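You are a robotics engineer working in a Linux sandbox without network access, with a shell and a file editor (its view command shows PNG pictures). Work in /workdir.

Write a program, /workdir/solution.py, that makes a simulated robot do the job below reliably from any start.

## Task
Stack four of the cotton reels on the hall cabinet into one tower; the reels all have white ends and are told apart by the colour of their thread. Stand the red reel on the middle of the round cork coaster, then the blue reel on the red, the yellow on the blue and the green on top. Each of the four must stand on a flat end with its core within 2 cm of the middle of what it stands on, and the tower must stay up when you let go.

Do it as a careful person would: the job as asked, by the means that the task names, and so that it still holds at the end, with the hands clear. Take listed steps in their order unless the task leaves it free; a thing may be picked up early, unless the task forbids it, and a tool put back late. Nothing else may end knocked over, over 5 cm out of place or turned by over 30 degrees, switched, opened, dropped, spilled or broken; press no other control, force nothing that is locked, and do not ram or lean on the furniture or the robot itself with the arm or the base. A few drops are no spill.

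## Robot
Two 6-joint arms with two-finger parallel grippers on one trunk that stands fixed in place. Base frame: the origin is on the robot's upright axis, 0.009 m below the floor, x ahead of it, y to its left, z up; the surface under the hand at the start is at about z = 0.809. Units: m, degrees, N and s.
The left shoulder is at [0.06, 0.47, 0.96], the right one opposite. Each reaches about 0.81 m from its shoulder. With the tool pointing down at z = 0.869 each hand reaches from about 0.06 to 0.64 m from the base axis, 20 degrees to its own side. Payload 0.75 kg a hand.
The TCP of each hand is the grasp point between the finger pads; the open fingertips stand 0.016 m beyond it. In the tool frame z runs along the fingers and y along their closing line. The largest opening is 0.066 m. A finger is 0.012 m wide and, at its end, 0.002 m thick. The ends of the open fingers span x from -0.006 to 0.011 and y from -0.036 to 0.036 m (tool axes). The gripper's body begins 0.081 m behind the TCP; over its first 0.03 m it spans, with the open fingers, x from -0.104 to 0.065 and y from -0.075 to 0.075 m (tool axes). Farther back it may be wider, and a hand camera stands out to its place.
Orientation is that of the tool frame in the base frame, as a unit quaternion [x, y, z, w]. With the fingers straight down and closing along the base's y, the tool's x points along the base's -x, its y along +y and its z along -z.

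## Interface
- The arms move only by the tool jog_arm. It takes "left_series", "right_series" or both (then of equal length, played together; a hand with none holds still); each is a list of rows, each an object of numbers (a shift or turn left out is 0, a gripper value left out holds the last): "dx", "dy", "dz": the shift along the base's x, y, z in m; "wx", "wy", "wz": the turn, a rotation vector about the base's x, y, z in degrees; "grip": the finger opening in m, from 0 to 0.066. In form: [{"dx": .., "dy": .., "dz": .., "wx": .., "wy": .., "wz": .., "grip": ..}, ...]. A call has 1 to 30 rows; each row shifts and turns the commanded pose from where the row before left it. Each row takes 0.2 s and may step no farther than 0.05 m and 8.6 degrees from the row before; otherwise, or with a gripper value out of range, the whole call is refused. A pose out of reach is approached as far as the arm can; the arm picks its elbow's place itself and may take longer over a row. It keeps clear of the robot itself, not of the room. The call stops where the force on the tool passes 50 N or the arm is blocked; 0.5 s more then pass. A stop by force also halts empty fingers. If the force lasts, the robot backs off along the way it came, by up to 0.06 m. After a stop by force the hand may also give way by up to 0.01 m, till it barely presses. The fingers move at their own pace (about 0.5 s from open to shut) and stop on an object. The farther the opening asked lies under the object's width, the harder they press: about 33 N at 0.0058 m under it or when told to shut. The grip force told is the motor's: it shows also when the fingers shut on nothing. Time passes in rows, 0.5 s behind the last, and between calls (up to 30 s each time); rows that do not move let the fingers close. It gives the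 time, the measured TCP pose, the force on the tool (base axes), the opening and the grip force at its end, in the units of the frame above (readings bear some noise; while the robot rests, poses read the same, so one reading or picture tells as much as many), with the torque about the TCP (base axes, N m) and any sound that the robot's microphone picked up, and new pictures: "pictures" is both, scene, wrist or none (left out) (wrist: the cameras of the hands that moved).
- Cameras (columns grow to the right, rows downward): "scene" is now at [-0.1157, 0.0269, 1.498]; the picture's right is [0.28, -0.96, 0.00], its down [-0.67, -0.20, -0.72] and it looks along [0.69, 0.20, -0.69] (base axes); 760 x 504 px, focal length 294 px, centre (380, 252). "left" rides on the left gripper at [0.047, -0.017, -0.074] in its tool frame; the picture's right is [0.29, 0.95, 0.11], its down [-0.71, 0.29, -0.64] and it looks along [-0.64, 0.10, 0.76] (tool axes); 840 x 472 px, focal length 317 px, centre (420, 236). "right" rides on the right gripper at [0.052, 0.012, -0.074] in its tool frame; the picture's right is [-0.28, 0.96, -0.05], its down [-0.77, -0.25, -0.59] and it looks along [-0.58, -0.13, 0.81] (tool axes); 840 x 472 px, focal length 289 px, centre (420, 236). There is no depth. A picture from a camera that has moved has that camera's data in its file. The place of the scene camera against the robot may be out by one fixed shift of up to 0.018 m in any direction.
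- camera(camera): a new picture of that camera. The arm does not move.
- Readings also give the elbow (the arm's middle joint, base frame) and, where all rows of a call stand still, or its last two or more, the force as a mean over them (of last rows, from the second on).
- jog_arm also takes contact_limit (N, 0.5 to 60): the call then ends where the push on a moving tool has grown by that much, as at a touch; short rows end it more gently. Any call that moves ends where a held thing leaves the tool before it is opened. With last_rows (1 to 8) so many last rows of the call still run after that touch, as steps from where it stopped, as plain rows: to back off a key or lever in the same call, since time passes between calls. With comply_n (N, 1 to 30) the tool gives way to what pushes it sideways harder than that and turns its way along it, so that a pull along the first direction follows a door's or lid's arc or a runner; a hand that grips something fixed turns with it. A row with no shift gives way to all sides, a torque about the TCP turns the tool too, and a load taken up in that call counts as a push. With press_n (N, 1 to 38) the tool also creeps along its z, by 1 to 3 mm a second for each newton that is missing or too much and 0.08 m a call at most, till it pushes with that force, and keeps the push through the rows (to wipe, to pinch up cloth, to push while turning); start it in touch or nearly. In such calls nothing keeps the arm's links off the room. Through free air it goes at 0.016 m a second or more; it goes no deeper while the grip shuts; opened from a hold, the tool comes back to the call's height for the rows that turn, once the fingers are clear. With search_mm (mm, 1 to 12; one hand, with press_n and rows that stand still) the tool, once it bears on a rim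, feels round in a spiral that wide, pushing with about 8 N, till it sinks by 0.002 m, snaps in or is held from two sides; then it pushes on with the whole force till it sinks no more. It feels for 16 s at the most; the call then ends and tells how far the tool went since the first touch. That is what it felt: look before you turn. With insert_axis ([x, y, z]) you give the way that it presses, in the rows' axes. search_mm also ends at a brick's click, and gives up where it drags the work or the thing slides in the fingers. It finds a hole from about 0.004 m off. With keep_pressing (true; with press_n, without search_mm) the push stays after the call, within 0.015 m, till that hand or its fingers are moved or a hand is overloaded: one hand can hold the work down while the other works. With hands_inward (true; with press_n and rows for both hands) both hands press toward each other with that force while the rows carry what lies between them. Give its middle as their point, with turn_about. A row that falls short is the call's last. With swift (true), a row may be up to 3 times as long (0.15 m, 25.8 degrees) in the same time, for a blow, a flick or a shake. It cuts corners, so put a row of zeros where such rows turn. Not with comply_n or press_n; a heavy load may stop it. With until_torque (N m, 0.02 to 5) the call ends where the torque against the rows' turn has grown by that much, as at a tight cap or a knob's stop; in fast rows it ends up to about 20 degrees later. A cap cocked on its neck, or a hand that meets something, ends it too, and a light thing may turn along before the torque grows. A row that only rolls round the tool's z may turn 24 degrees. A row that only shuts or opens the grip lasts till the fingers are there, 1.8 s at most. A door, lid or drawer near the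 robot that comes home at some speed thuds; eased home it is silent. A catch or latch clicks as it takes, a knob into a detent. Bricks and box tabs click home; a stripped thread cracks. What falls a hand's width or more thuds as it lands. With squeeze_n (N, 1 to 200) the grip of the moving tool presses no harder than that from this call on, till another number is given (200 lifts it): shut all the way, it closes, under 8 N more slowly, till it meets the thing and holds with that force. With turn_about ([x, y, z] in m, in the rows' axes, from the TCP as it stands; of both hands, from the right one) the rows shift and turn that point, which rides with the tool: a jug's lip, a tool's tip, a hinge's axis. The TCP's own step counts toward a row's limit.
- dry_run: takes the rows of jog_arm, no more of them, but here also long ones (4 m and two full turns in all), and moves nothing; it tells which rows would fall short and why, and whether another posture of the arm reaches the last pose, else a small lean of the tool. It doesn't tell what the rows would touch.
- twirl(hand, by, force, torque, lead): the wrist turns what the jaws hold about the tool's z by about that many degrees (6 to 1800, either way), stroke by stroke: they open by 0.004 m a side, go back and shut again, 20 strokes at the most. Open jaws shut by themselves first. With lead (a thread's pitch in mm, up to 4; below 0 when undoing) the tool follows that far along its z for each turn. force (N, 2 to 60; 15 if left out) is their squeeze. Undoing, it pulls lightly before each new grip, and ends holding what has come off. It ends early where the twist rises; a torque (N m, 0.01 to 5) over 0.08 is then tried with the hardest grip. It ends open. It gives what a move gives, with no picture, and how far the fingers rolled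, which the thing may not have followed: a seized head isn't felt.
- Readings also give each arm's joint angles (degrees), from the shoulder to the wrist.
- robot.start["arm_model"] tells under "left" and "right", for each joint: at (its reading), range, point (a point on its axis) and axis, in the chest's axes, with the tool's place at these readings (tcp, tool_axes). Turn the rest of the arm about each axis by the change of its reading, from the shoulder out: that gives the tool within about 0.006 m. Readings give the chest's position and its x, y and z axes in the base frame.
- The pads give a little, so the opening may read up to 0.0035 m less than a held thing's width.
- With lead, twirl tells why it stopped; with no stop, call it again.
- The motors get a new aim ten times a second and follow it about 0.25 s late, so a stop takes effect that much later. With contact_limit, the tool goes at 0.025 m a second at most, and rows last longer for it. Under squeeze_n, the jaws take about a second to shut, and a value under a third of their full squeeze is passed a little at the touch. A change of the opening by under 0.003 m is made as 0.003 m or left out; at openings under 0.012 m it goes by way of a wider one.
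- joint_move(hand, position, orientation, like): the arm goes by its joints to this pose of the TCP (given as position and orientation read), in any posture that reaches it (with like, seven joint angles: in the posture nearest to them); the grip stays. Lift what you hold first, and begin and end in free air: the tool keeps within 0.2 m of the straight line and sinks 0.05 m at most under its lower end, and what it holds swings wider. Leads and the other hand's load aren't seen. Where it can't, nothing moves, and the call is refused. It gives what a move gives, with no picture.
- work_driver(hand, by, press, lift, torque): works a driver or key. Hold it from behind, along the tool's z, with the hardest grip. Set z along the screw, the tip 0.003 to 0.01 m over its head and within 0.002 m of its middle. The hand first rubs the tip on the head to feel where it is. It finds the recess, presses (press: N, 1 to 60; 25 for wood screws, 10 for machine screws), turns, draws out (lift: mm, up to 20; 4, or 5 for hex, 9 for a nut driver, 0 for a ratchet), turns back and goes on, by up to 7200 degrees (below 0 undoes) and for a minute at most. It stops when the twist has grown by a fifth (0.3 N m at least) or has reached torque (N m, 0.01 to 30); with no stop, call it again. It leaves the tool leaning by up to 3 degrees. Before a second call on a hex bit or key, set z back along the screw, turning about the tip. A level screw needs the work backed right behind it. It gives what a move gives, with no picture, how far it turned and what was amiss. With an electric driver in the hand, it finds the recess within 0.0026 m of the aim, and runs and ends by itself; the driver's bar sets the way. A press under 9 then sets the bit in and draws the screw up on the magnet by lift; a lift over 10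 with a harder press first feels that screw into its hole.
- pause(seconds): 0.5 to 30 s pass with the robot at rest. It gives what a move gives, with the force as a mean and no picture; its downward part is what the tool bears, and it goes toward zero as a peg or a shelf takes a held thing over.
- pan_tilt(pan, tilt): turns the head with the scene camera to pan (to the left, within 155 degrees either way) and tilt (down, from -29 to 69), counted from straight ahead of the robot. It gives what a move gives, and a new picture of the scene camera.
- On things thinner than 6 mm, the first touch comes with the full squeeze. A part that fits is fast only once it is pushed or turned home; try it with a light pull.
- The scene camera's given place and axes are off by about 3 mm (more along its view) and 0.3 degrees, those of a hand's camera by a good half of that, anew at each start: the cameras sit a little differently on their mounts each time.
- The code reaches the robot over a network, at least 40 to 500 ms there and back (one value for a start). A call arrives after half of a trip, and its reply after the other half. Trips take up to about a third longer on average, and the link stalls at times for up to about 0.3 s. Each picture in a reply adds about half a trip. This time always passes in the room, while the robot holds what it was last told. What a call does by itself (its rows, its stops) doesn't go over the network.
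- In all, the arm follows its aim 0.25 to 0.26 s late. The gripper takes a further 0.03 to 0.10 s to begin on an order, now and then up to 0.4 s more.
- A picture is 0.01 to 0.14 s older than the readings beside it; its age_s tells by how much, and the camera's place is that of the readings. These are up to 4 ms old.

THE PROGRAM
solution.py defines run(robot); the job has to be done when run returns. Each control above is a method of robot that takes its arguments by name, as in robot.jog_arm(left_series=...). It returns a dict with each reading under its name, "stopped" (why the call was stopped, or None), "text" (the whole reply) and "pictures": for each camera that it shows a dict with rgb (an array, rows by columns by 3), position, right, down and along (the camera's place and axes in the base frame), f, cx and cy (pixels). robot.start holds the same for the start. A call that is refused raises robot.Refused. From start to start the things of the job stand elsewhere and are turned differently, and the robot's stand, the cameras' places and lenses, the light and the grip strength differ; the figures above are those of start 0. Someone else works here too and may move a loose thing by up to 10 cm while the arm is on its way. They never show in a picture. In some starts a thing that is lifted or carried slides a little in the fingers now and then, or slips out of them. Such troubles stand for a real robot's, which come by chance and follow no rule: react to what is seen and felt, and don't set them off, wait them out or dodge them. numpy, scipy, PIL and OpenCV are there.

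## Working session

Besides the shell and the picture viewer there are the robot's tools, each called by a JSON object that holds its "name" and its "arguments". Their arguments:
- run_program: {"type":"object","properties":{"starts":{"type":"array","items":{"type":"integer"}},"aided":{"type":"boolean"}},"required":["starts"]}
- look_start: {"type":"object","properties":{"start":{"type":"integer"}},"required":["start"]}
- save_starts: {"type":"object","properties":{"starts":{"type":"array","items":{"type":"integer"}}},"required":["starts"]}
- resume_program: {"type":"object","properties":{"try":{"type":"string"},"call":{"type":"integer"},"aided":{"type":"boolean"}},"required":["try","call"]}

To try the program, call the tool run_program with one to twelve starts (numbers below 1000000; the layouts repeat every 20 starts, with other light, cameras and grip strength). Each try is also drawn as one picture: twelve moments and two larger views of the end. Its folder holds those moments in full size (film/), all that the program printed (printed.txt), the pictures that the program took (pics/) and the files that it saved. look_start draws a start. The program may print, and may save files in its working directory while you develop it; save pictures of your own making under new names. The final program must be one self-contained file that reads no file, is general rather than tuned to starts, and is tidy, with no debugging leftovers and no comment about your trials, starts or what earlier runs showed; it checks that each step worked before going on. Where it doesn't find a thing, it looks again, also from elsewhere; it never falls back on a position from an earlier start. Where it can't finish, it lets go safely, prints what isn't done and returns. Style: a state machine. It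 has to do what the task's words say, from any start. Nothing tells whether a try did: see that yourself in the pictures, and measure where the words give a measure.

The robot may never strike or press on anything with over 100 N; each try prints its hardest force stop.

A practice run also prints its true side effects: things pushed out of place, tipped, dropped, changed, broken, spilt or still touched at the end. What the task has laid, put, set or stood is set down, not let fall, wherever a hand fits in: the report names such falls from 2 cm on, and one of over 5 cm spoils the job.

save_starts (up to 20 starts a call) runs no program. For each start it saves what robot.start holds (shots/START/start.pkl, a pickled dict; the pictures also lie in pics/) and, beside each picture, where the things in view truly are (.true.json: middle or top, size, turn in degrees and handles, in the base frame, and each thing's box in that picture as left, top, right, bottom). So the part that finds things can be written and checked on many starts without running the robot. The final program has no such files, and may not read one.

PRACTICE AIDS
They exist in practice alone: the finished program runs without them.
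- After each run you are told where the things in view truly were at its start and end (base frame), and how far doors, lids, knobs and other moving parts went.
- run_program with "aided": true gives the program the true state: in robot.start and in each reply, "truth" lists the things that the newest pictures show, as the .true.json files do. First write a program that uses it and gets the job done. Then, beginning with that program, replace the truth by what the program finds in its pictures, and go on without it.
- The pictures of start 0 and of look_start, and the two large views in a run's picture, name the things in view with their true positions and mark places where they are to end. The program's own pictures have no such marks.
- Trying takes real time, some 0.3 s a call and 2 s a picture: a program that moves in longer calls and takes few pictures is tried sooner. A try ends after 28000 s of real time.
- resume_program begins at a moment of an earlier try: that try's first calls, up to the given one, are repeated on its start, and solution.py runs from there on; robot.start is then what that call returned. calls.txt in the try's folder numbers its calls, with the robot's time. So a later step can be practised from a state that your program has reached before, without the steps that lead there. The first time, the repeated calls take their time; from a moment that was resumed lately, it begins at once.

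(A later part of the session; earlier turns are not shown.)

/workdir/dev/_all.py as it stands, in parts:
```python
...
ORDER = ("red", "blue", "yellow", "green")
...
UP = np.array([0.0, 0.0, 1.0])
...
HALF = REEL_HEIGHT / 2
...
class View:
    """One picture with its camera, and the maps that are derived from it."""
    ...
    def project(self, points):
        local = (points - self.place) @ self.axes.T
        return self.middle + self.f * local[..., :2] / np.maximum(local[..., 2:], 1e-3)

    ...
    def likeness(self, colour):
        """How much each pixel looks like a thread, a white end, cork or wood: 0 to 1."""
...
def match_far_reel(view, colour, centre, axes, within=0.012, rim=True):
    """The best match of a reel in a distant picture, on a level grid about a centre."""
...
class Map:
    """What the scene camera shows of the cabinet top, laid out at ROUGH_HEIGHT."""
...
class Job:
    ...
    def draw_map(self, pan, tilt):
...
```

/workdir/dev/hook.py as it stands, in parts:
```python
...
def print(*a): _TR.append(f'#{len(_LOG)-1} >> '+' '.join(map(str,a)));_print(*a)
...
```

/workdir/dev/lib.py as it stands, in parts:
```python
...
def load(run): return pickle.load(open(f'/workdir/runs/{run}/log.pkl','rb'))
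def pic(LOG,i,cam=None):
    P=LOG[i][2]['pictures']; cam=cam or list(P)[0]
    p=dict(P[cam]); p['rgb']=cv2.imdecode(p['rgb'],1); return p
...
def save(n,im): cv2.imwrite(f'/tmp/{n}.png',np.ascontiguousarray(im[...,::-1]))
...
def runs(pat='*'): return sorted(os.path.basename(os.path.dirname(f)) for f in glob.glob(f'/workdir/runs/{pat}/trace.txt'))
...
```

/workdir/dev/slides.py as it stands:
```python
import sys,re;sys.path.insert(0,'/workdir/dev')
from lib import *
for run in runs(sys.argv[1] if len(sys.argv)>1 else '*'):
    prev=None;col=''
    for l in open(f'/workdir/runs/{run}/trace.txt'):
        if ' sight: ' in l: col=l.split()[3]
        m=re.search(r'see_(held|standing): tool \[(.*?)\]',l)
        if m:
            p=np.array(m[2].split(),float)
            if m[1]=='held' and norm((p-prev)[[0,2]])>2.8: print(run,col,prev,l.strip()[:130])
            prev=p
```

View /tmp/a.png

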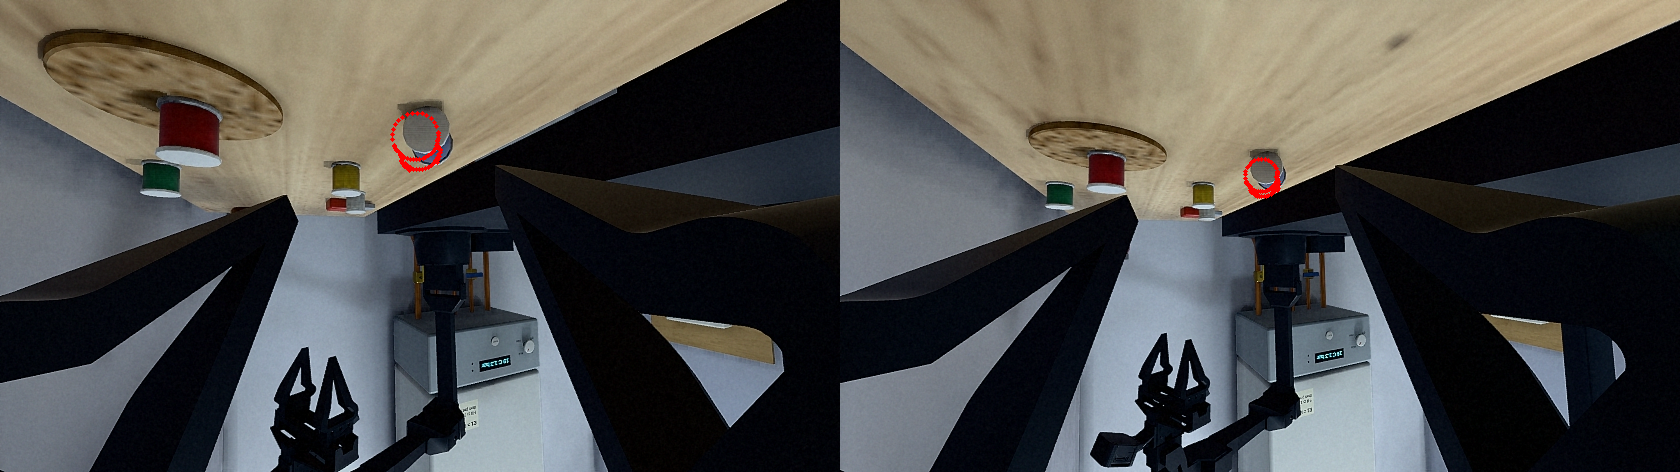

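{"name": "run_program", "arguments": {"starts": [20,41,62,83,104,125,146,167,188,211,234,258]}}

```text
start 20: the program ran to its end; ended at 229 s after 115 calls; force stops 0; side effects: none; picture: runs/011_start20/film.png
truly, at the start (base frame, m): cotton reel middle [0.319, -0.101, 0.824], turned -82.0 degrees; coaster middle [0.417, 0.074, 0.812], turned 86.0 degrees; cotton reel middle [0.373, -0.043, 0.824], turned 151.0 degrees; cotton reel middle [0.293, 0.155, 0.824], turned -167.0 degrees; cotton reel middle [0.52, 0.19, 0.824], turned -76.0 degrees; cotton reel middle [0.352, 0.298, 0.824], turned 86.0 degrees; key bowl middle [0.403, -0.278, 0.824], turned 83.0 degrees; meter key middle [0.41, 0.405, 0.818], turned 66.0 degrees; glue stick middle [0.553, 0.382, 0.857], turned 92.0 degrees; top hall cabinet drawer middle [0.361, 0.077, 0.644], slid to 0.0 (shut 0.0, open 0.208)
truly, at the end (base frame, m): cotton reel middle [0.415, 0.074, 0.829], turned -66.0 degrees; coaster middle [0.417, 0.074, 0.811], turned 86.0 degrees; cotton reel middle [0.415, 0.074, 0.859], turned 155.0 degrees; cotton reel middle [0.415, 0.076, 0.889], turned -180.0 degrees; cotton reel middle [0.416, 0.078, 0.919], turned -78.0 degrees; cotton reel middle [0.352, 0.298, 0.824], turned 86.0 degrees; meter key middle [0.41, 0.405, 0.818], turned 66.0 degrees; key bowl middle [0.403, -0.278, 0.824], turned 83.0 degrees; glue stick middle [0.553, 0.382, 0.857], turned 92.0 degrees; room thermostat dial middle [0.531, -0.384, 1.339], turned to 60.0 degrees (shut 0.0, open 240.0)
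truly, parts that move: top hall cabinet drawer slides from 0 (shut) to 208 (open) mm: 0 at the start, 0 to 0 on the way, 0 at the end; room thermostat dial turns from 0 (shut) to 240 (open) degrees: 60 at the start, 60 to 60 on the way, 60 at the end; right hall cabinet door turns from 0 (shut) to 108 (open) degrees: 0 at the start, 0 to 0 on the way, 0 at the end
The red reel stands, 2 mm from the middle.
The blue reel stands, 1 mm from the middle.
The yellow reel stands, 3 mm from the middle.
The green reel stands, 2 mm from the middle.
Done: the tower stands on the coaster, red, blue, yellow, green.

start 41: the program ran to its end; ended at 241 s after 120 calls; force stops 0; side effects: none; picture: runs/011_start41/film.png
truly, at the start (base frame, m): cotton reel middle [0.272, -0.057, 0.812], turned -106.0 degrees; coaster middle [0.395, 0.087, 0.8], turned 93.0 degrees; cotton reel middle [0.466, 0.005, 0.812], turned -106.0 degrees; cotton reel middle [0.279, 0.213, 0.812], turned 137.0 degrees; cotton reel middle [0.423, 0.259, 0.812], turned 139.0 degrees; cotton reel middle [0.307, 0.303, 0.812], turned 93.0 degrees; key bowl middle [0.431, -0.223, 0.812], turned 76.0 degrees; meter key middle [0.352, 0.439, 0.806], turned 71.0 degrees; top hall cabinet drawer middle [0.34, 0.085, 0.633], slid to 0.0 (shut 0.0, open 0.208)
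truly, at the end (base frame, m): cotton reel middle [0.398, 0.087, 0.818], turned -86.0 degrees; coaster middle [0.396, 0.087, 0.8], turned 93.0 degrees; cotton reel middle [0.4, 0.085, 0.848], turned -106.0 degrees; cotton reel middle [0.4, 0.083, 0.878], turned 79.0 degrees; cotton reel middle [0.398, 0.083, 0.908], turned 106.0 degrees; cotton reel middle [0.307, 0.303, 0.812], turned 93.0 degrees; meter key middle [0.352, 0.439, 0.806], turned 71.0 degrees; key bowl middle [0.431, -0.223, 0.812], turned 76.0 degrees; room thermostat dial middle [0.56, -0.355, 1.327], turned to 60.0 degrees (shut 0.0, open 240.0)
truly, parts that move: top hall cabinet drawer slides from 0 (shut) to 208 (open) mm: 0 at the start, 0 to 0 on the way, 0 at the end; room thermostat dial turns from 0 (shut) to 240 (open) degrees: 60 at the start, 60 to 60 on the way, 60 at the end; right hall cabinet door turns from 0 (shut) to 108 (open) degrees: 0 at the start, 0 to 0 on the way, 0 at the end; left hall cabinet door turns from 0 (shut) to 108 (open) degrees: 0 at the start, 0 to 0 on the way, 0 at the end
The red reel stands, 3 mm from the middle.
The blue reel stands, 4 mm from the middle.
The yellow reel stands, 2 mm from the middle.
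The green reel stands, 2 mm from the middle.
Done: the tower stands on the coaster, red, blue, yellow, green.

start 62: the program ran to its end; ended at 256 s after 119 calls; force stops 0; side effects: none; picture: runs/011_start62/film.png
truly, at the start (base frame, m): cotton reel middle [0.394, -0.134, 0.821], turned -154.0 degrees; coaster middle [0.423, 0.05, 0.809], turned -87.0 degrees; cotton reel middle [0.537, -0.016, 0.821], turned -119.0 degrees; cotton reel middle [0.304, 0.139, 0.821], turned -111.0 degrees; cotton reel middle [0.462, 0.204, 0.821], turned -126.0 degrees; cotton reel middle [0.365, 0.272, 0.821], turned 88.0 degrees; meter key middle [0.4, 0.375, 0.815], turned 96.0 degrees; key bowl middle [0.455, -0.307, 0.821], turned 131.0 degrees; ball sleeve middle [0.553, 0.388, 0.874], turned 23.0 degrees; top hall cabinet drawer middle [0.379, 0.051, 0.642], slid to 0.0 (shut 0.0, open 0.208)
truly, at the end (base frame, m): cotton reel middle [0.424, 0.051, 0.827], turned -145.0 degrees; coaster middle [0.424, 0.05, 0.809], turned -87.0 degrees; cotton reel middle [0.424, 0.05, 0.857], turned -108.0 degrees; cotton reel middle [0.422, 0.051, 0.887], turned -124.0 degrees; cotton reel middle [0.422, 0.052, 0.917], turned -157.0 degrees; cotton reel middle [0.365, 0.272, 0.821], turned 88.0 degrees; meter key middle [0.4, 0.375, 0.815], turned 96.0 degrees; ball sleeve middle [0.553, 0.388, 0.874], turned 23.0 degrees; key bowl middle [0.455, -0.307, 0.821], turned 131.0 degrees; room thermostat dial middle [0.559, -0.407, 1.336], turned to 60.0 degrees (shut 0.0, open 240.0)
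truly, parts that move: top hall cabinet drawer slides from 0 (shut) to 208 (open) mm: 0 at the start, 0 to 0 on the way, 0 at the end; room thermostat dial turns from 0 (shut) to 240 (open) degrees: 60 at the start, 60 to 60 on the way, 60 at the end; right hall cabinet door turns from 0 (shut) to 108 (open) degrees: 0 at the start, 0 to 0 on the way, 0 at the end
The red reel stands, 2 mm from the middle.
The blue reel stands, 0 mm from the middle.
The yellow reel stands, 2 mm from the middle.
The green reel stands, 0 mm from the middle.
Done: the tower stands on the coaster, red, blue, yellow, green.

start 83: the program ran to its end; ended at 225 s after 114 calls; force stops 0; side effects: none; picture: runs/011_start83/film.png
truly, at the start (base frame, m): cotton reel middle [0.366, -0.099, 0.806], turned -74.0 degrees; coaster middle [0.48, 0.088, 0.794], turned 121.0 degrees; cotton reel middle [0.37, 0.042, 0.806], turned 63.0 degrees; cotton reel middle [0.327, 0.209, 0.806], turned -85.0 degrees; cotton reel middle [0.456, 0.229, 0.806], turned -1.0 degrees; jar lid middle [0.461, 0.531, 0.882], turned 53.0 degrees; cotton reel middle [0.318, 0.297, 0.806], turned 93.0 degrees; preserve jar middle [0.461, 0.531, 0.833], turned 53.0 degrees; key bowl middle [0.433, -0.272, 0.806], turned 104.0 degrees; meter key middle [0.27, 0.443, 0.8], turned 73.0 degrees; top hall cabinet drawer middle [0.351, 0.078, 0.627], slid to 0.0 (shut 0.0, open 0.208)
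truly, at the end (base frame, m): cotton reel middle [0.485, 0.087, 0.812], turned -55.0 degrees; coaster middle [0.48, 0.088, 0.794], turned 121.0 degrees; cotton reel middle [0.483, 0.086, 0.842], turned 75.0 degrees; cotton reel middle [0.483, 0.085, 0.872], turned -129.0 degrees; cotton reel middle [0.479, 0.085, 0.902], turned -13.0 degrees; cotton reel middle [0.318, 0.297, 0.806], turned 93.0 degrees; key bowl middle [0.433, -0.272, 0.806], turned 104.0 degrees; jar lid middle [0.461, 0.531, 0.882], turned 53.0 degrees; meter key middle [0.27, 0.443, 0.8], turned 73.0 degrees; preserve jar middle [0.461, 0.531, 0.833], turned 53.0 degrees; room thermostat dial middle [0.568, -0.363, 1.321], turned to 60.0 degrees (shut 0.0, open 240.0)
truly, parts that move: top hall cabinet drawer slides from 0 (shut) to 208 (open) mm: 0 at the start, 0 to 0 on the way, 0 at the end; room thermostat dial turns from 0 (shut) to 240 (open) degrees: 60 at the start, 60 to 60 on the way, 60 at the end; right hall cabinet door turns from 0 (shut) to 108 (open) degrees: 0 at the start, 0 to 0 on the way, 0 at the end
The red reel stands, 4 mm from the middle.
The blue reel stands, 2 mm from the middle.
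The yellow reel stands, 2 mm from the middle.
The green reel stands, 3 mm from the middle.
Done: the tower stands on the coaster, red, blue, yellow, green.

start 104: the program ran to its end; ended at 230 s after 109 calls; force stops 0; side effects: none; picture: runs/011_start104/film.png
truly, at the start (base frame, m): cotton reel middle [0.328, -0.138, 0.823], turned 12.0 degrees; coaster middle [0.447, 0.031, 0.811], turned -38.0 degrees; cotton reel middle [0.46, -0.084, 0.823], turned 87.0 degrees; cotton reel middle [0.338, 0.148, 0.823], turned 42.0 degrees; cotton reel middle [0.418, 0.191, 0.823], turned -9.0 degrees; cotton reel middle [0.327, 0.254, 0.823], turned 87.0 degrees; key bowl middle [0.382, -0.307, 0.823], turned 63.0 degrees; meter key middle [0.295, 0.337, 0.817], turned 106.0 degrees; top hall cabinet drawer middle [0.338, 0.033, 0.643], slid to 0.0 (shut 0.0, open 0.208); jar lid middle [0.512, 0.467, 0.899], turned 11.0 degrees; preserve jar middle [0.512, 0.467, 0.85], turned 11.0 degrees
truly, at the end (base frame, m): cotton reel middle [0.445, 0.031, 0.829], turned 25.0 degrees; coaster middle [0.447, 0.031, 0.811], turned -38.0 degrees; cotton reel middle [0.449, 0.032, 0.859], turned 96.0 degrees; cotton reel middle [0.448, 0.032, 0.889], turned 43.0 degrees; cotton reel middle [0.446, 0.032, 0.919], turned -22.0 degrees; cotton reel middle [0.327, 0.254, 0.823], turned 87.0 degrees; meter key middle [0.295, 0.337, 0.817], turned 106.0 degrees; key bowl middle [0.382, -0.307, 0.823], turned 63.0 degrees; jar lid middle [0.512, 0.467, 0.899], turned 11.0 degrees; preserve jar middle [0.512, 0.467, 0.85], turned 11.0 degrees; room thermostat dial middle [0.513, -0.426, 1.338], turned to 60.0 degrees (shut 0.0, open 240.0)
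truly, parts that move: top hall cabinet drawer slides from 0 (shut) to 208 (open) mm: 0 at the start, 0 to 0 on the way, 0 at the end; room thermostat dial turns from 0 (shut) to 240 (open) degrees: 60 at the start, 60 to 60 on the way, 60 at the end; right hall cabinet door turns from 0 (shut) to 108 (open) degrees: 0 at the start, 0 to 0 on the way, 0 at the end
The red reel stands, 0 mm from the middle.
The blue reel stands, 4 mm from the middle.
The yellow reel stands, 1 mm from the middle.
The green reel stands, 1 mm from the middle.
Done: the tower stands on the coaster, red, blue, yellow, green.

start 125: the program ran to its end; ended at 267 s after 114 calls; force stops 0; side effects: none; picture: runs/011_start125/film.png
truly, at the start (base frame, m): cotton reel middle [0.314, -0.131, 0.823], turned -166.0 degrees; coaster middle [0.488, 0.017, 0.811], turned -143.0 degrees; cotton reel middle [0.4, -0.102, 0.823], turned 142.0 degrees; cotton reel middle [0.352, 0.147, 0.823], turned -6.0 degrees; cotton reel middle [0.412, 0.174, 0.823], turned 44.0 degrees; cotton reel middle [0.358, 0.239, 0.823], turned 89.0 degrees; key bowl middle [0.406, -0.255, 0.823], turned 122.0 degrees; meter key middle [0.427, 0.35, 0.817], turned 123.0 degrees; top hall cabinet drawer middle [0.376, 0.019, 0.643], slid to 0.0 (shut 0.0, open 0.208); glue stick middle [0.5, 0.442, 0.856], turned -124.0 degrees
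truly, at the end (base frame, m): cotton reel middle [0.488, 0.015, 0.829], turned -144.0 degrees; coaster middle [0.488, 0.017, 0.811], turned -143.0 degrees; cotton reel middle [0.49, 0.012, 0.859], turned 152.0 degrees; cotton reel middle [0.488, 0.011, 0.889], turned -34.0 degrees; cotton reel middle [0.488, 0.012, 0.919], turned 52.0 degrees; cotton reel middle [0.358, 0.239, 0.823], turned 89.0 degrees; meter key middle [0.427, 0.35, 0.817], turned 123.0 degrees; key bowl middle [0.406, -0.255, 0.823], turned 122.0 degrees; glue stick middle [0.5, 0.442, 0.856], turned -124.0 degrees
truly, parts that move: top hall cabinet drawer slides from 0 (shut) to 208 (open) mm: 0 at the start, 0 to 0 on the way, 0 at the end; right hall cabinet door turns from 0 (shut) to 108 (open) degrees: 0 at the start, 0 to 0 on the way, 0 at the end
The red reel stands, 3 mm from the middle.
The blue reel stands, 4 mm from the middle.
The yellow reel stands, 2 mm from the middle.
The green reel stands, 1 mm from the middle.
Done: the tower stands on the coaster, red, blue, yellow, green.

start 146: the program ran to its end; ended at 297 s after 128 calls; force stops 0; side effects: none; picture: runs/011_start146/film.png
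truly, at the start (base frame, m): cotton reel middle [0.368, -0.173, 0.818], turned -137.0 degrees; coaster middle [0.411, 0.0, 0.806], turned -88.0 degrees; cotton reel middle [0.433, -0.12, 0.818], turned -135.0 degrees; cotton reel middle [0.252, 0.059, 0.818], turned 129.0 degrees; cotton reel middle [0.447, 0.164, 0.818], turned -153.0 degrees; cotton reel middle [0.307, 0.225, 0.818], turned 89.0 degrees; key bowl middle [0.363, -0.295, 0.818], turned 86.0 degrees; meter key middle [0.329, 0.373, 0.812], turned 142.0 degrees; top hall cabinet drawer middle [0.327, 0.005, 0.638], slid to 0.0 (shut 0.0, open 0.208)
truly, at the end (base frame, m): cotton reel middle [0.411, 0.001, 0.824], turned -172.0 degrees; coaster middle [0.411, 0.0, 0.806], turned -88.0 degrees; cotton reel middle [0.412, 0.001, 0.854], turned -141.0 degrees; cotton reel middle [0.413, 0.003, 0.884], turned 113.0 degrees; cotton reel middle [0.412, 0.005, 0.914], turned -170.0 degrees; meter key middle [0.329, 0.373, 0.812], turned 142.0 degrees; cotton reel middle [0.307, 0.225, 0.818], turned 89.0 degrees; key bowl middle [0.363, -0.295, 0.818], turned 86.0 degrees; room thermostat dial middle [0.519, -0.447, 1.333], turned to 60.0 degrees (shut 0.0, open 240.0)
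truly, parts that move: top hall cabinet drawer slides from 0 (shut) to 208 (open) mm: 0 at the start, 0 to 0 on the way, 0 at the end; room thermostat dial turns from 0 (shut) to 240 (open) degrees: 60 at the start, 60 to 60 on the way, 60 at the end; right hall cabinet door turns from 0 (shut) to 108 (open) degrees: 0 at the start, 0 to 0 on the way, 0 at the end; middle hall cabinet drawer slides from 0 (shut) to 208 (open) mm: 0 at the start, 0 to 0 on the way, 0 at the end
The red reel stands, 1 mm from the middle.
The blue reel stands, 2 mm from the middle.
The yellow reel stands, 4 mm from the middle.
The green reel stands, 1 mm from the middle.
Done: the tower stands on the coaster, red, blue, yellow, green.

start 167: the program ran to its end; ended at 230 s after 112 calls; force stops 0; side effects: none; picture: runs/011_start167/film.png
truly, at the start (base frame, m): cotton reel middle [0.384, -0.11, 0.817], turned -85.0 degrees; coaster middle [0.476, 0.043, 0.805], turned -39.0 degrees; cotton reel middle [0.514, -0.062, 0.817], turned 87.0 degrees; cotton reel middle [0.353, 0.095, 0.817], turned 96.0 degrees; cotton reel middle [0.533, 0.172, 0.817], turned 36.0 degrees; key bowl middle [0.412, -0.262, 0.817], turned 76.0 degrees; cotton reel middle [0.37, 0.263, 0.817], turned 90.0 degrees; meter key middle [0.333, 0.408, 0.811], turned 110.0 degrees; top hall cabinet drawer middle [0.392, 0.043, 0.638], slid to 0.0 (shut 0.0, open 0.208); paperback middle [0.534, 0.445, 0.882], turned 55.0 degrees
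truly, at the end (base frame, m): cotton reel middle [0.477, 0.044, 0.823], turned -69.0 degrees; coaster middle [0.476, 0.043, 0.805], turned -39.0 degrees; cotton reel middle [0.479, 0.045, 0.853], turned 97.0 degrees; cotton reel middle [0.479, 0.043, 0.883], turned 104.0 degrees; cotton reel middle [0.479, 0.042, 0.913], turned 23.0 degrees; cotton reel middle [0.37, 0.263, 0.817], turned 90.0 degrees; meter key middle [0.333, 0.408, 0.811], turned 110.0 degrees; paperback middle [0.534, 0.445, 0.882], turned 55.0 degrees; key bowl middle [0.412, -0.262, 0.817], turned 76.0 degrees; room thermostat dial middle [0.589, -0.407, 1.332], turned to 60.0 degrees (shut 0.0, open 240.0)
truly, parts that move: top hall cabinet drawer slides from 0 (shut) to 208 (open) mm: 0 at the start, 0 to 0 on the way, 0 at the end; room thermostat dial turns from 0 (shut) to 240 (open) degrees: 60 at the start, 60 to 60 on the way, 60 at the end; right hall cabinet door turns from 0 (shut) to 108 (open) degrees: 0 at the start, 0 to 0 on the way, 0 at the end
The red reel stands, 2 mm from the middle.
The blue reel stands, 4 mm from the middle.
The yellow reel stands, 3 mm from the middle.
The green reel stands, 0 mm from the middle.
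Done: the tower stands on the coaster, red, blue, yellow, green.

start 188: the program ran to its end; ended at 237 s after 108 calls; force stops 0; side effects: none; picture: runs/011_start188/film.png
truly, at the start (base frame, m): cotton reel middle [0.262, -0.085, 0.824], turned -177.0 degrees; coaster middle [0.471, 0.039, 0.811], turned -37.0 degrees; cotton reel middle [0.369, -0.08, 0.824], turned 128.0 degrees; cotton reel middle [0.366, 0.192, 0.824], turned 80.0 degrees; cotton reel middle [0.468, 0.215, 0.824], turned -124.0 degrees; cotton reel middle [0.35, 0.283, 0.824], turned 84.0 degrees; meter key middle [0.307, 0.357, 0.817], turned 81.0 degrees; key bowl middle [0.399, -0.287, 0.823], turned 68.0 degrees; top hall cabinet drawer middle [0.351, 0.062, 0.644], slid to 0.0 (shut 0.0, open 0.208)
truly, at the end (base frame, m): cotton reel middle [0.472, 0.038, 0.829], turned -153.0 degrees; coaster middle [0.471, 0.039, 0.811], turned -37.0 degrees; cotton reel middle [0.473, 0.037, 0.859], turned 142.0 degrees; cotton reel middle [0.47, 0.038, 0.889], turned 106.0 degrees; cotton reel middle [0.469, 0.039, 0.919], turned -137.0 degrees; cotton reel middle [0.35, 0.283, 0.824], turned 84.0 degrees; meter key middle [0.307, 0.357, 0.817], turned 81.0 degrees; key bowl middle [0.399, -0.287, 0.823], turned 68.0 degrees; room thermostat dial middle [0.503, -0.406, 1.338], turned to 60.0 degrees (shut 0.0, open 240.0)
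truly, parts that move: top hall cabinet drawer slides from 0 (shut) to 208 (open) mm: 0 at the start, 0 to 0 on the way, 0 at the end; room thermostat dial turns from 0 (shut) to 240 (open) degrees: 60 at the start, 60 to 60 on the way, 60 at the end; right hall cabinet door turns from 0 (shut) to 108 (open) degrees: 0 at the start, 0 to 0 on the way, 0 at the end; middle hall cabinet drawer slides from 0 (shut) to 208 (open) mm: 0 at the start, 0 to 0 on the way, 0 at the end
The red reel stands, 2 mm from the middle.
The blue reel stands, 2 mm from the middle.
The yellow reel stands, 2 mm from the middle.
The green reel stands, 2 mm from the middle.
Done: the tower stands on the coaster, red, blue, yellow, green.

start 211: the program ran to its end; ended at 278 s after 116 calls; force stops 0; side effects: none; picture: runs/011_start211/film.png
truly, at the start (base frame, m): cotton reel middle [0.326, -0.163, 0.812], turned -155.0 degrees; coaster middle [0.51, 0.015, 0.8], turned -168.0 degrees; cotton reel middle [0.398, -0.118, 0.812], turned -1.0 degrees; cotton reel middle [0.31, 0.097, 0.812], turned 47.0 degrees; cotton reel middle [0.354, 0.167, 0.812], turned -106.0 degrees; cotton reel middle [0.33, 0.232, 0.812], turned 88.0 degrees; key bowl middle [0.423, -0.294, 0.812], turned 37.0 degrees; meter key middle [0.406, 0.32, 0.806], turned 65.0 degrees; room thermostat dial middle [0.527, -0.445, 1.327], turned to 60.0 degrees (shut 0.0, open 240.0); top hall cabinet drawer middle [0.345, 0.012, 0.633], slid to 0.0 (shut 0.0, open 0.208)
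truly, at the end (base frame, m): cotton reel middle [0.513, 0.016, 0.818], turned -128.0 degrees; coaster middle [0.51, 0.015, 0.8], turned -168.0 degrees; cotton reel middle [0.516, 0.015, 0.848], turned 31.0 degrees; cotton reel middle [0.519, 0.019, 0.878], turned 10.0 degrees; cotton reel middle [0.522, 0.018, 0.908], turned -140.0 degrees; meter key middle [0.406, 0.32, 0.806], turned 65.0 degrees; cotton reel middle [0.33, 0.232, 0.812], turned 88.0 degrees; key bowl middle [0.423, -0.294, 0.812], turned 37.0 degrees; room thermostat dial middle [0.527, -0.445, 1.327], turned to 60.0 degrees (shut 0.0, open 240.0)
truly, parts that move: room thermostat dial turns from 0 (shut) to 240 (open) degrees: 60 at the start, 60 to 60 on the way, 60 at the end; top hall cabinet drawer slides from 0 (shut) to 208 (open) mm: 0 at the start, 0 to 0 on the way, 0 at the end; right hall cabinet door turns from 0 (shut) to 108 (open) degrees: 0 at the start, 0 to 0 on the way, 0 at the end; left hall cabinet door turns from 0 (shut) to 108 (open) degrees: 0 at the start, 0 to 0 on the way, 0 at the end
The red reel stands, 5 mm from the middle.
The blue reel stands, 3 mm from the middle.
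The yellow reel stands, 5 mm from the middle.
The green reel stands, 4 mm from the middle.
Done: the tower stands on the coaster, red, blue, yellow, green.

start 234: the program ran to its end; ended at 253 s after 116 calls; force stops 0; side effects: none; picture: runs/011_start234/film.png
truly, at the start (base frame, m): cotton reel middle [0.304, -0.115, 0.823], turned -106.0 degrees; coaster middle [0.521, 0.024, 0.81], turned 159.0 degrees; cotton reel middle [0.511, -0.07, 0.823], turned -165.0 degrees; cotton reel middle [0.299, 0.074, 0.823], turned -70.0 degrees; cotton reel middle [0.403, 0.128, 0.823], turned -60.0 degrees; cotton reel middle [0.362, 0.251, 0.823], turned 88.0 degrees; key bowl middle [0.425, -0.341, 0.822], turned 52.0 degrees; meter key middle [0.401, 0.385, 0.816], turned 162.0 degrees; top hall cabinet drawer middle [0.378, 0.03, 0.643], slid to 0.0 (shut 0.0, open 0.208); room thermostat dial middle [0.562, -0.426, 1.338], turned to 60.0 degrees (shut 0.0, open 240.0)
truly, at the end (base frame, m): cotton reel middle [0.523, 0.028, 0.828], turned -83.0 degrees; coaster middle [0.521, 0.024, 0.81], turned 159.0 degrees; cotton reel middle [0.524, 0.026, 0.858], turned -158.0 degrees; cotton reel middle [0.524, 0.023, 0.888], turned -39.0 degrees; cotton reel middle [0.525, 0.023, 0.918], turned -75.0 degrees; cotton reel middle [0.362, 0.251, 0.823], turned 88.0 degrees; meter key middle [0.401, 0.385, 0.816], turned 162.0 degrees; key bowl middle [0.425, -0.341, 0.822], turned 52.0 degrees; room thermostat dial middle [0.562, -0.426, 1.338], turned to 60.0 degrees (shut 0.0, open 240.0)
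truly, parts that move: top hall cabinet drawer slides from 0 (shut) to 208 (open) mm: 0 at the start, 0 to 0 on the way, 0 at the end; room thermostat dial turns from 0 (shut) to 240 (open) degrees: 60 at the start, 60 to 60 on the way, 60 at the end; right hall cabinet door turns from 0 (shut) to 108 (open) degrees: 0 at the start, 0 to 0 on the way, 0 at the end; middle hall cabinet drawer slides from 0 (shut) to 208 (open) mm: 0 at the start, 0 to 0 on the way, 0 at the end
The red reel stands, 1 mm from the middle.
The blue reel stands, 2 mm from the middle.
The yellow reel stands, 3 mm from the middle.
The green reel stands, 2 mm from the middle.
Done: the tower stands on the coaster, red, blue, yellow, green.

start 258: the program ran to its end; ended at 266 s after 124 calls; force stops 0; side effects: none; picture: runs/011_start258/film.png
truly, at the start (base frame, m): cotton reel middle [0.309, -0.14, 0.819], turned -78.0 degrees; coaster middle [0.461, -0.015, 0.807], turned -164.0 degrees; cotton reel middle [0.488, -0.127, 0.819], turned -29.0 degrees; cotton reel middle [0.3, 0.087, 0.819], turned -68.0 degrees; cotton reel middle [0.499, 0.122, 0.819], turned -71.0 degrees; cotton reel middle [0.354, 0.204, 0.819], turned 84.0 degrees; meter key middle [0.318, 0.301, 0.813], turned 91.0 degrees; jar lid middle [0.563, 0.404, 0.895], turned -163.0 degrees; key bowl middle [0.392, -0.361, 0.819], turned 42.0 degrees; preserve jar middle [0.563, 0.404, 0.846], turned -163.0 degrees; top hall cabinet drawer middle [0.353, -0.017, 0.639], slid to 0.0 (shut 0.0, open 0.208)
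truly, at the end (base frame, m): cotton reel middle [0.46, -0.017, 0.825], turned -82.0 degrees; coaster middle [0.461, -0.015, 0.807], turned -164.0 degrees; cotton reel middle [0.461, -0.015, 0.855], turned -20.0 degrees; cotton reel middle [0.46, -0.016, 0.885], turned -87.0 degrees; cotton reel middle [0.461, -0.017, 0.915], turned -83.0 degrees; meter key middle [0.318, 0.301, 0.813], turned 91.0 degrees; cotton reel middle [0.354, 0.204, 0.819], turned 84.0 degrees; key bowl middle [0.392, -0.361, 0.819], turned 42.0 degrees; jar lid middle [0.563, 0.404, 0.895], turned -163.0 degrees; preserve jar middle [0.563, 0.404, 0.846], turned -163.0 degrees; room thermostat dial middle [0.504, -0.485, 1.334], turned to 60.0 degrees (shut 0.0, open 240.0)
truly, parts that move: top hall cabinet drawer slides from 0 (shut) to 208 (open) mm: 0 at the start, 0 to 0 on the way, 0 at the end; room thermostat dial turns from 0 (shut) to 240 (open) degrees: 60 at the start, 60 to 60 on the way, 60 at the end
The red reel stands, 1 mm from the middle.
The blue reel stands, 3 mm from the middle.
The yellow reel stands, 1 mm from the middle.
The green reel stands, 2 mm from the middle.
Done: the tower stands on the coaster, red, blue, yellow, green.
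```

```bash
cd /workdir && python dev/slides.py '01[01]*'; for r in 211 125 41; do echo == $r; grep -B5 "reel stands" runs/011_start$r/trace.txt | grep -v "RELEASE\|CHECK\|^--" | cut -c1-150; done; grep -h draw_map runs/011*/trace.txt | grep -o "tower \[[^]]*\]" | sort | awk '{print}' | tr '\n' ' ' | cut -c1-2500
```

```text
010_start10 green [ 5.4 -0.2  9.6] #171 see_held: tool [8.5 0.4 9.5] s0.55 lean 0.5 w 0.0253 lead 15 err [1.7 -3.4 1.7] tilt 1
010_start12 blue [ 5.2 -1.5 10. ] #42 see_held: tool [8.3 1.0 9.5] s0.77 lean 1.7 w 0.0261 lead 21 err [-2.4 -1.2 -3.6] tilt 0
== 211
#22 see_held: tool [7.1 1.3 8.8] s0.71 lean 0.4 w 0.024 lead -2
#22 see_rest: True miss [-2.7 -1.6 -2.3]
#26 see_rest: True miss [-4.6 -0.3 0.0]
#26 >> The red reel stands, 5 mm from the middle.
#53 see_held: tool [8.3 1.2 7.6] s0.51 lean 0.4 w 0.0256 lead -8
#53 see_rest: True miss [-2.4 1.8 0.6]
#57 see_rest: True miss [-2.6 1.5 0.0]
#57 >> The blue reel stands, 3 mm from the middle.
#80 see_held: tool [10.0 1.3 9.2] s0.61 lean 0.2 w 0.0244 lead -8
#80 see_rest: True miss [-0.8 -2.4 -1.5]
#84 see_rest: True miss [-4.2 -2.8 -0.0]
#84 >> The yellow reel stands, 5 mm from the middle.
#108 see_held: tool [8.4 1.2 7.1] s0.58 lean 1.9 w 0.024 lead -17
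#108 see_rest: True miss [-0.4 0.4 -1.4]
#112 see_rest: True miss [-3.6 0.4 -0.0]
#112 >> The green reel stands, 4 mm from the middle.
== 125
#24 see_held: tool [6.9 2.5 9.4] s0.69 lean 0.2 w 0.0258 lead -5
#24 see_rest: True miss [-1.6 2.5 -0.3]
#28 see_rest: True miss [-1.3 3.1 0.0]
#28 >> The red reel stands, 3 mm from the middle.
#52 see_held: tool [5.4 2.1 10.1] s0.53 lean 0.3 w 0.0258 lead -7
#52 see_rest: True miss [-1.3 3.1 -0.2]
#56 see_rest: True miss [-2.0 3.7 0.0]
#56 >> The blue reel stands, 4 mm from the middle.
#79 see_held: tool [6.6 2.2 9.1] s0.62 lean 0.4 w 0.0258 lead -6
#79 see_rest: True miss [0.5 0.4 1.8]
#83 see_rest: True miss [2.2 -0.8 -0.0]
#83 >> The yellow reel stands, 2 mm from the middle.
#106 see_held: tool [7.6 2.5 9.7] s0.53 lean 0.3 w 0.0258 lead -9
#106 see_rest: True miss [-0.8 0.0 0.4]
#110 see_rest: True miss [-0.9 0.1 -0.0]
#110 >> The green reel stands, 1 mm from the middle.
== 41
#25 see_held: tool [5.7 1.1 10.5] s0.77 lean 0.8 w 0.0258 lead -4
#25 see_rest: True miss [-2.7 1.4 0.8]
#29 see_rest: True miss [-2.6 0.3 0.0]
#29 >> The red reel stands, 3 mm from the middle.
#56 see_held: tool [5.7 1.2 10.9] s0.66 lean 0.2 w 0.0261 lead -5
#56 see_rest: True miss [-3.3 2.9 0.5]
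#60 see_rest: True miss [-2.8 3.0 -0.0]
#60 >> The blue reel stands, 4 mm from the middle.
#86 see_held: tool [5.9 1.5 9.0] s0.61 lean 0.3 w 0.0258 lead -4
#86 see_rest: True miss [0.3 1.4 0.1]
#90 see_rest: True miss [-0.6 1.9 -0.0]
#90 >> The yellow reel stands, 2 mm from the middle.
#112 see_held: tool [7.2 1.2 11.4] s0.58 lean 0.1 w 0.0258 lead -5
#112 see_rest: True miss [0.4 1.0 -1.3]
#116 see_rest: True miss [1.6 -1.4 0.0]
#116 >> The green reel stands, 2 mm from the middle.
tower [0.53, 0.38, 0.62, 0.35] tower [0.54, 0.38, 0.7] tower [0.55, 0.45] tower [0.56] tower [0.61, 0.56, 0.74] tower [0.62, 0.57, 0.73, 0.53] tower [0.62] tower [0.63, 0.56] tower [0.65, 0.69, 0.58, 0.74] tower [0.66, 0.7] tower [0.67, 0.69, 0.66] tower [0.68, 0.57, 0.83] tower [0.68, 0.58, 0.75, 0.51] tower [0.68, 0.61] tower [0.68, 0.68] tower [0.68, 0.73] tower [0.68] tower [0.69, 0.57, 0.82] tower [0.69, 0.58, 0.75, 0.62] tower [0.69, 0.58] tower [0.69, 0.65, 0.48, 0.68] tower [0.69, 0.66, 0.62] tower [0.69] tower [0.7, 0.62, 0.76] tower [0.71, 0.56, 0.77, 0.6] tower [0.71, 0.65] tower [0.72, 0.52, 0.63, 0.61] tower [0.72, 0.58, 0.59, 0.64] tower [0.72, 0.58, 0.78] tower [0.72] tower [0.72] tower [0.73, 0.54, 0.79] tower [0.73, 0.75, 0.87] tower [0.73, 0.78] tower [0.73] tower [0.73] tower [0.74, 0.62] tower [0.74, 0.77, 0.71, 0.81] tower [0.76, 0.6, 0.83] tower [0.76, 0.63] tower [0.76, 0.71] tower [0.76] tower [0.77, 0.61, 0.73, 0.5] tower [0.77, 0.7, 0.82] tower [0.77] tower [0.77] tower [0.79, 0.68, 0.76, 0.72] tower [0.7] tower [] tower [] tower [] tower [] tower [] tower [] tower [] tower [] tower [] tower [] tower [] tower [] 
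```

View /workdir/runs/011_start211/film.png

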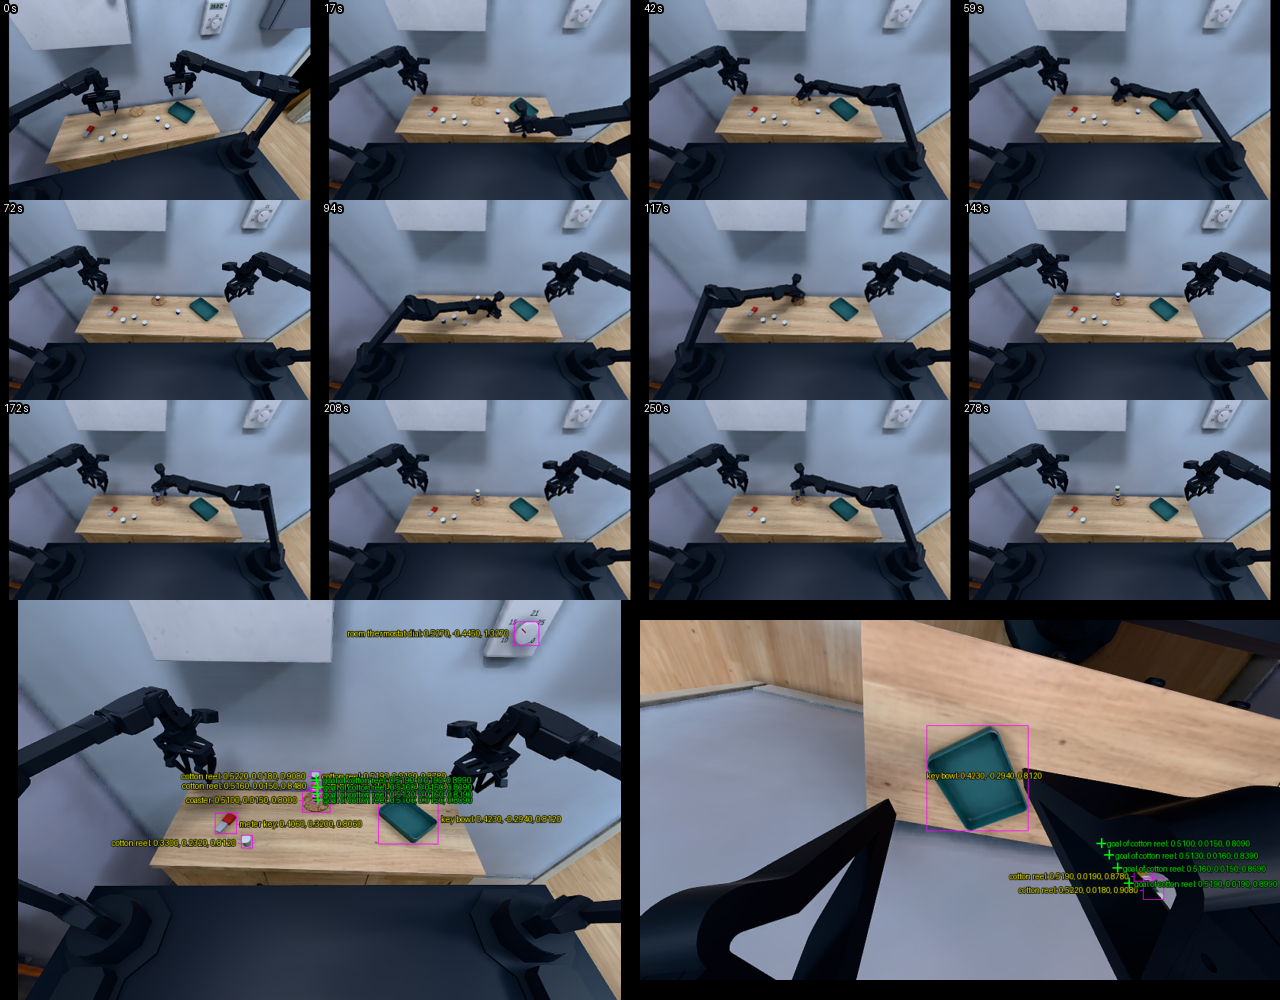

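```bash
cd /workdir && cat > dev/t_tower.py <<'E'
import sys;sys.path.insert(0,'/workdir/dev')
import os;os.environ['OMP_NUM_THREADS']=os.environ['OPENBLAS_NUM_THREADS']='1'
from lib import *
import re
from multiprocessing import Pool
cv2.setNumThreads(1)
def one(run):
    LOG,EV=load(run);out=[];ims=[]
    for l in open(f'/workdir/runs/{run}/trace.txt'):
        m=re.match(r'#(\d+) draw_map.*tower \[(.*?)\]',l)
        if not m: continue
        c=int(m[1]);n=len(eval('['+m[2]+']'))
        v=View(pic(LOG,c),far=True);M=Map(v);centre=M.coaster+HALF*UP
        for i,col in enumerate(ORDER[:n+1]):
            r=match_far_reel(v,col,centre,[UP],.015,rim=False);out.append((run,c,col,i<n,r.score));centre=r.centre+.03*UP
        for col,cs in M.candidates.items():
            for j,r in enumerate(cs[:2]): out.append((run,c,col+'_loose',j==0,r.score))
        if n==4:
            p=v.project(M.coaster+.06*UP).astype(int);k=lambda a:cv2.resize(a[p[1]-30:p[1]+30,p[0]-18:p[0]+18],None,fx=4,fy=4,interpolation=cv2.INTER_NEAREST)
            ims=np.vstack([k(pic(LOG,c)['rgb']),k((255*np.dstack([v.likeness(x) for x in('red','green','blue')])).astype(np.uint8))])
    return out,ims
with Pool(2) as p: Rs=p.map(one,runs(sys.argv[1]))
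O=sum((r[0] for r in Rs),[]);ims=[r[1] for r in Rs if len(r[1])];ims+=[0*ims[0]]*(-len(ims)%10)
save('a',np.vstack([np.hstack(ims[i:i+10]) for i in range(0,len(ims),10)]))
for col in list(ORDER)+[c+'_loose' for c in ORDER]:
    a=sorted((round(float(o[4]),2),o[0][4:],o[1]) for o in O if o[2]==col and o[3]);b=sorted((round(float(o[4]),2),o[0][4:],o[1]) for o in O if o[2]==col and not o[3])
    print(col,'present',a[:3],'absent',b[-3:])
E
python dev/t_tower.py '01[01]*'
```

```text
red present [(0.53, 'start41', 120), (0.54, 'start41', 94), (0.55, 'start41', 64)] absent [(0.01, 'start19', 4), (0.01, 'start19', 12), (0.01, 'start83', 4)]
blue present [(0.38, 'start41', 94), (0.38, 'start41', 120), (0.45, 'start41', 64)] absent [(0.06, 'start41', 33), (0.07, 'start211', 30), (0.08, 'start234', 30)]
yellow present [(0.48, 'start211', 116), (0.5, 'start9', 118), (0.54, 'start9', 146)] absent [(0.07, 'start9', 59), (0.1, 'start15', 58), (0.11, 'start234', 62)]
green present [(0.35, 'start41', 120), (0.5, 'start104', 109), (0.5, 'start16', 124)] absent [(0.07, 'start258', 86), (0.09, 'start9', 88), (0.1, 'start125', 87)]
red_loose present [(0.63, 'start41', 4), (0.64, 'start15', 4), (0.67, 'start188', 3)] absent [(0.48, 'start125', 4), (0.48, 'start15', 4), (0.52, 'start41', 4)]
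blue_loose present [(0.58, 'start41', 4), (0.58, 'start41', 33), (0.66, 'start15', 4)] absent [(0.49, 'start234', 3), (0.53, 'start20', 33), (0.55, 'start20', 4)]
yellow_loose present [(0.36, 'start10', 75), (0.37, 'start10', 81), (0.42, 'start10', 87)] absent [(0.42, 'start20', 33), (0.42, 'start9', 31), (0.44, 'start104', 4)]
green_loose present [(0.54, 'start104', 4), (0.54, 'start104', 31), (0.54, 'start104', 57)] absent []
```

View /tmp/a.png

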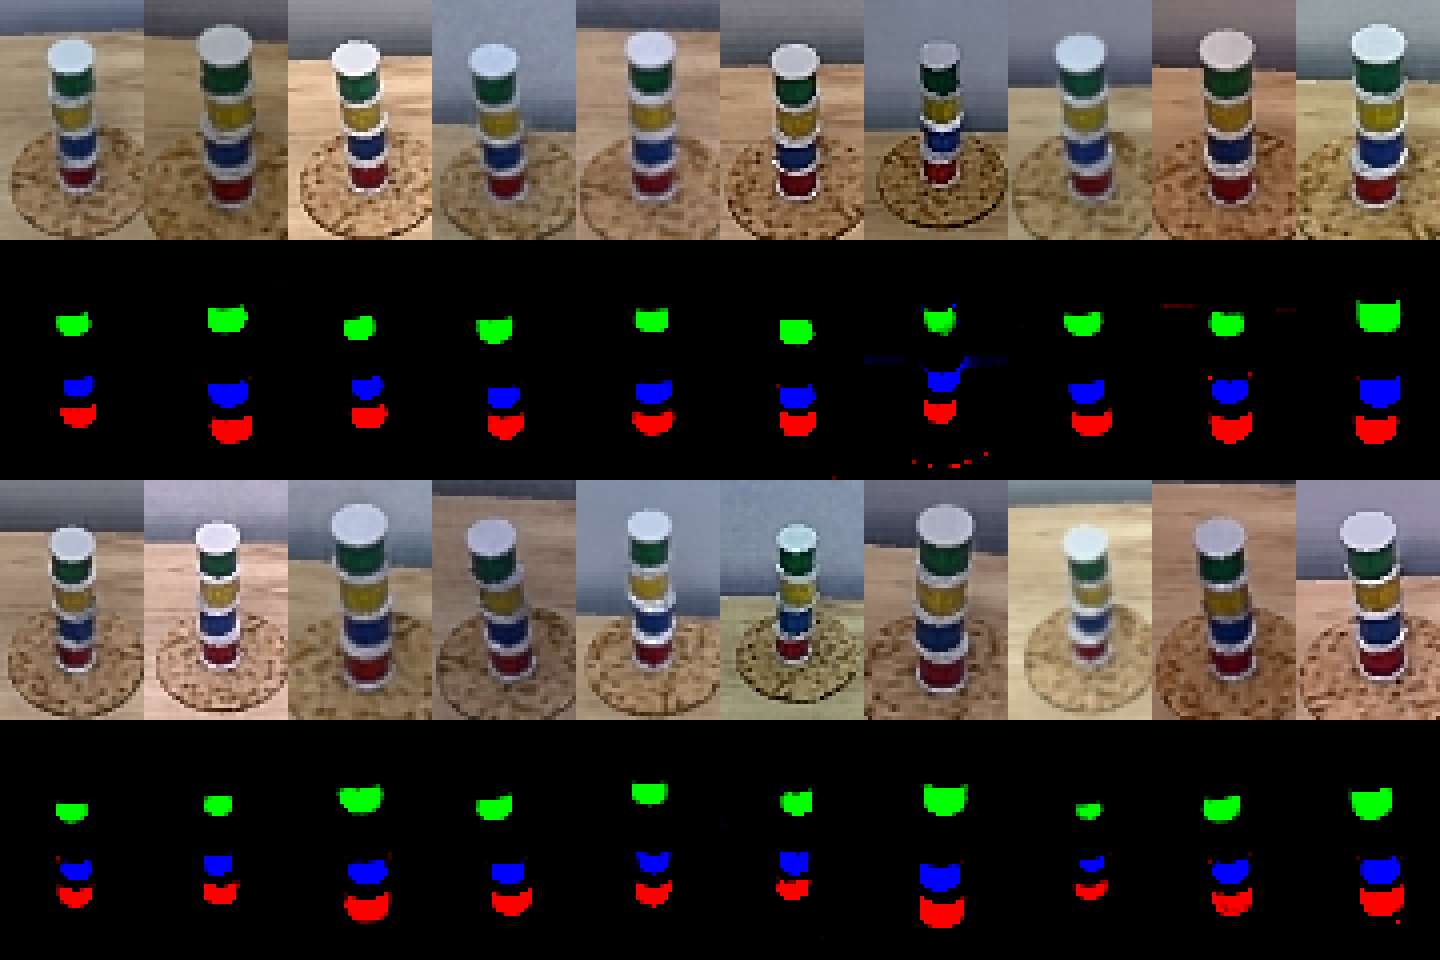

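{"name": "save_starts", "arguments": {"starts": [300,301,302,303,304,305,306,307,308,309,310,311,312,313,314,315,316,317,318,319]}}

```text
shots/300: start.pkl, pics/000_scene.true.json, pics/000_right.true.json, pics/000_left.true.json
shots/301: start.pkl, pics/000_scene.true.json, pics/000_right.true.json, pics/000_left.true.json
shots/302: start.pkl, pics/000_scene.true.json, pics/000_right.true.json, pics/000_left.true.json
shots/303: start.pkl, pics/000_scene.true.json, pics/000_right.true.json, pics/000_left.true.json
shots/304: start.pkl, pics/000_scene.true.json, pics/000_right.true.json, pics/000_left.true.json
shots/305: start.pkl, pics/000_scene.true.json, pics/000_right.true.json, pics/000_left.true.json
shots/306: start.pkl, pics/000_scene.true.json, pics/000_right.true.json, pics/000_left.true.json
shots/307: start.pkl, pics/000_scene.true.json, pics/000_right.true.json, pics/000_left.true.json
shots/308: start.pkl, pics/000_scene.true.json, pics/000_right.true.json, pics/000_left.true.json
shots/309: start.pkl, pics/000_scene.true.json, pics/000_right.true.json, pics/000_left.true.json
shots/310: start.pkl, pics/000_scene.true.json, pics/000_right.true.json, pics/000_left.true.json
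shots/311: start.pkl, pics/000_scene.true.json, pics/000_right.true.json, pics/000_left.true.json
shots/312: start.pkl, pics/000_scene.true.json, pics/000_right.true.json, pics/000_left.true.json
shots/313: start.pkl, pics/000_scene.true.json, pics/000_right.true.json, pics/000_left.true.json
shots/314: start.pkl, pics/000_scene.true.json, pics/000_right.true.json, pics/000_left.true.json
shots/315: start.pkl, pics/000_scene.true.json, pics/000_right.true.json, pics/000_left.true.json
shots/316: start.pkl, pics/000_scene.true.json, pics/000_right.true.json, pics/000_left.true.json
shots/317: start.pkl, pics/000_scene.true.json, pics/000_right.true.json, pics/000_left.true.json
shots/318: start.pkl, pics/000_scene.true.json, pics/000_right.true.json, pics/000_left.true.json
shots/319: start.pkl, pics/000_scene.true.json, pics/000_right.true.json, pics/000_left.true.json
```

{"name": "save_starts", "arguments": {"starts": [320,321,322,323,324,325,326,327,328,329,330,331,332,333,334,335,336,337,338,339]}}

```text
shots/320: start.pkl, pics/000_scene.true.json, pics/000_right.true.json, pics/000_left.true.json
shots/321: start.pkl, pics/000_scene.true.json, pics/000_right.true.json, pics/000_left.true.json
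shots/322: start.pkl, pics/000_scene.true.json, pics/000_right.true.json, pics/000_left.true.json
shots/323: start.pkl, pics/000_scene.true.json, pics/000_right.true.json, pics/000_left.true.json
shots/324: start.pkl, pics/000_scene.true.json, pics/000_right.true.json, pics/000_left.true.json
shots/325: start.pkl, pics/000_scene.true.json, pics/000_right.true.json, pics/000_left.true.json
shots/326: start.pkl, pics/000_scene.true.json, pics/000_right.true.json, pics/000_left.true.json
shots/327: start.pkl, pics/000_scene.true.json, pics/000_right.true.json, pics/000_left.true.json
shots/328: start.pkl, pics/000_scene.true.json, pics/000_right.true.json, pics/000_left.true.json
shots/329: start.pkl, pics/000_scene.true.json, pics/000_right.true.json, pics/000_left.true.json
shots/330: start.pkl, pics/000_scene.true.json, pics/000_right.true.json, pics/000_left.true.json
shots/331: start.pkl, pics/000_scene.true.json, pics/000_right.true.json, pics/000_left.true.json
shots/332: start.pkl, pics/000_scene.true.json, pics/000_right.true.json, pics/000_left.true.json
shots/333: start.pkl, pics/000_scene.true.json, pics/000_right.true.json, pics/000_left.true.json
shots/334: start.pkl, pics/000_scene.true.json, pics/000_right.true.json, pics/000_left.true.json
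shots/335: start.pkl, pics/000_scene.true.json, pics/000_right.true.json, pics/000_left.true.json
shots/336: start.pkl, pics/000_scene.true.json, pics/000_right.true.json, pics/000_left.true.json
shots/337: start.pkl, pics/000_scene.true.json, pics/000_right.true.json, pics/000_left.true.json
shots/338: start.pkl, pics/000_scene.true.json, pics/000_right.true.json, pics/000_left.true.json
shots/339: start.pkl, pics/000_scene.true.json, pics/000_right.true.json, pics/000_left.true.json
```

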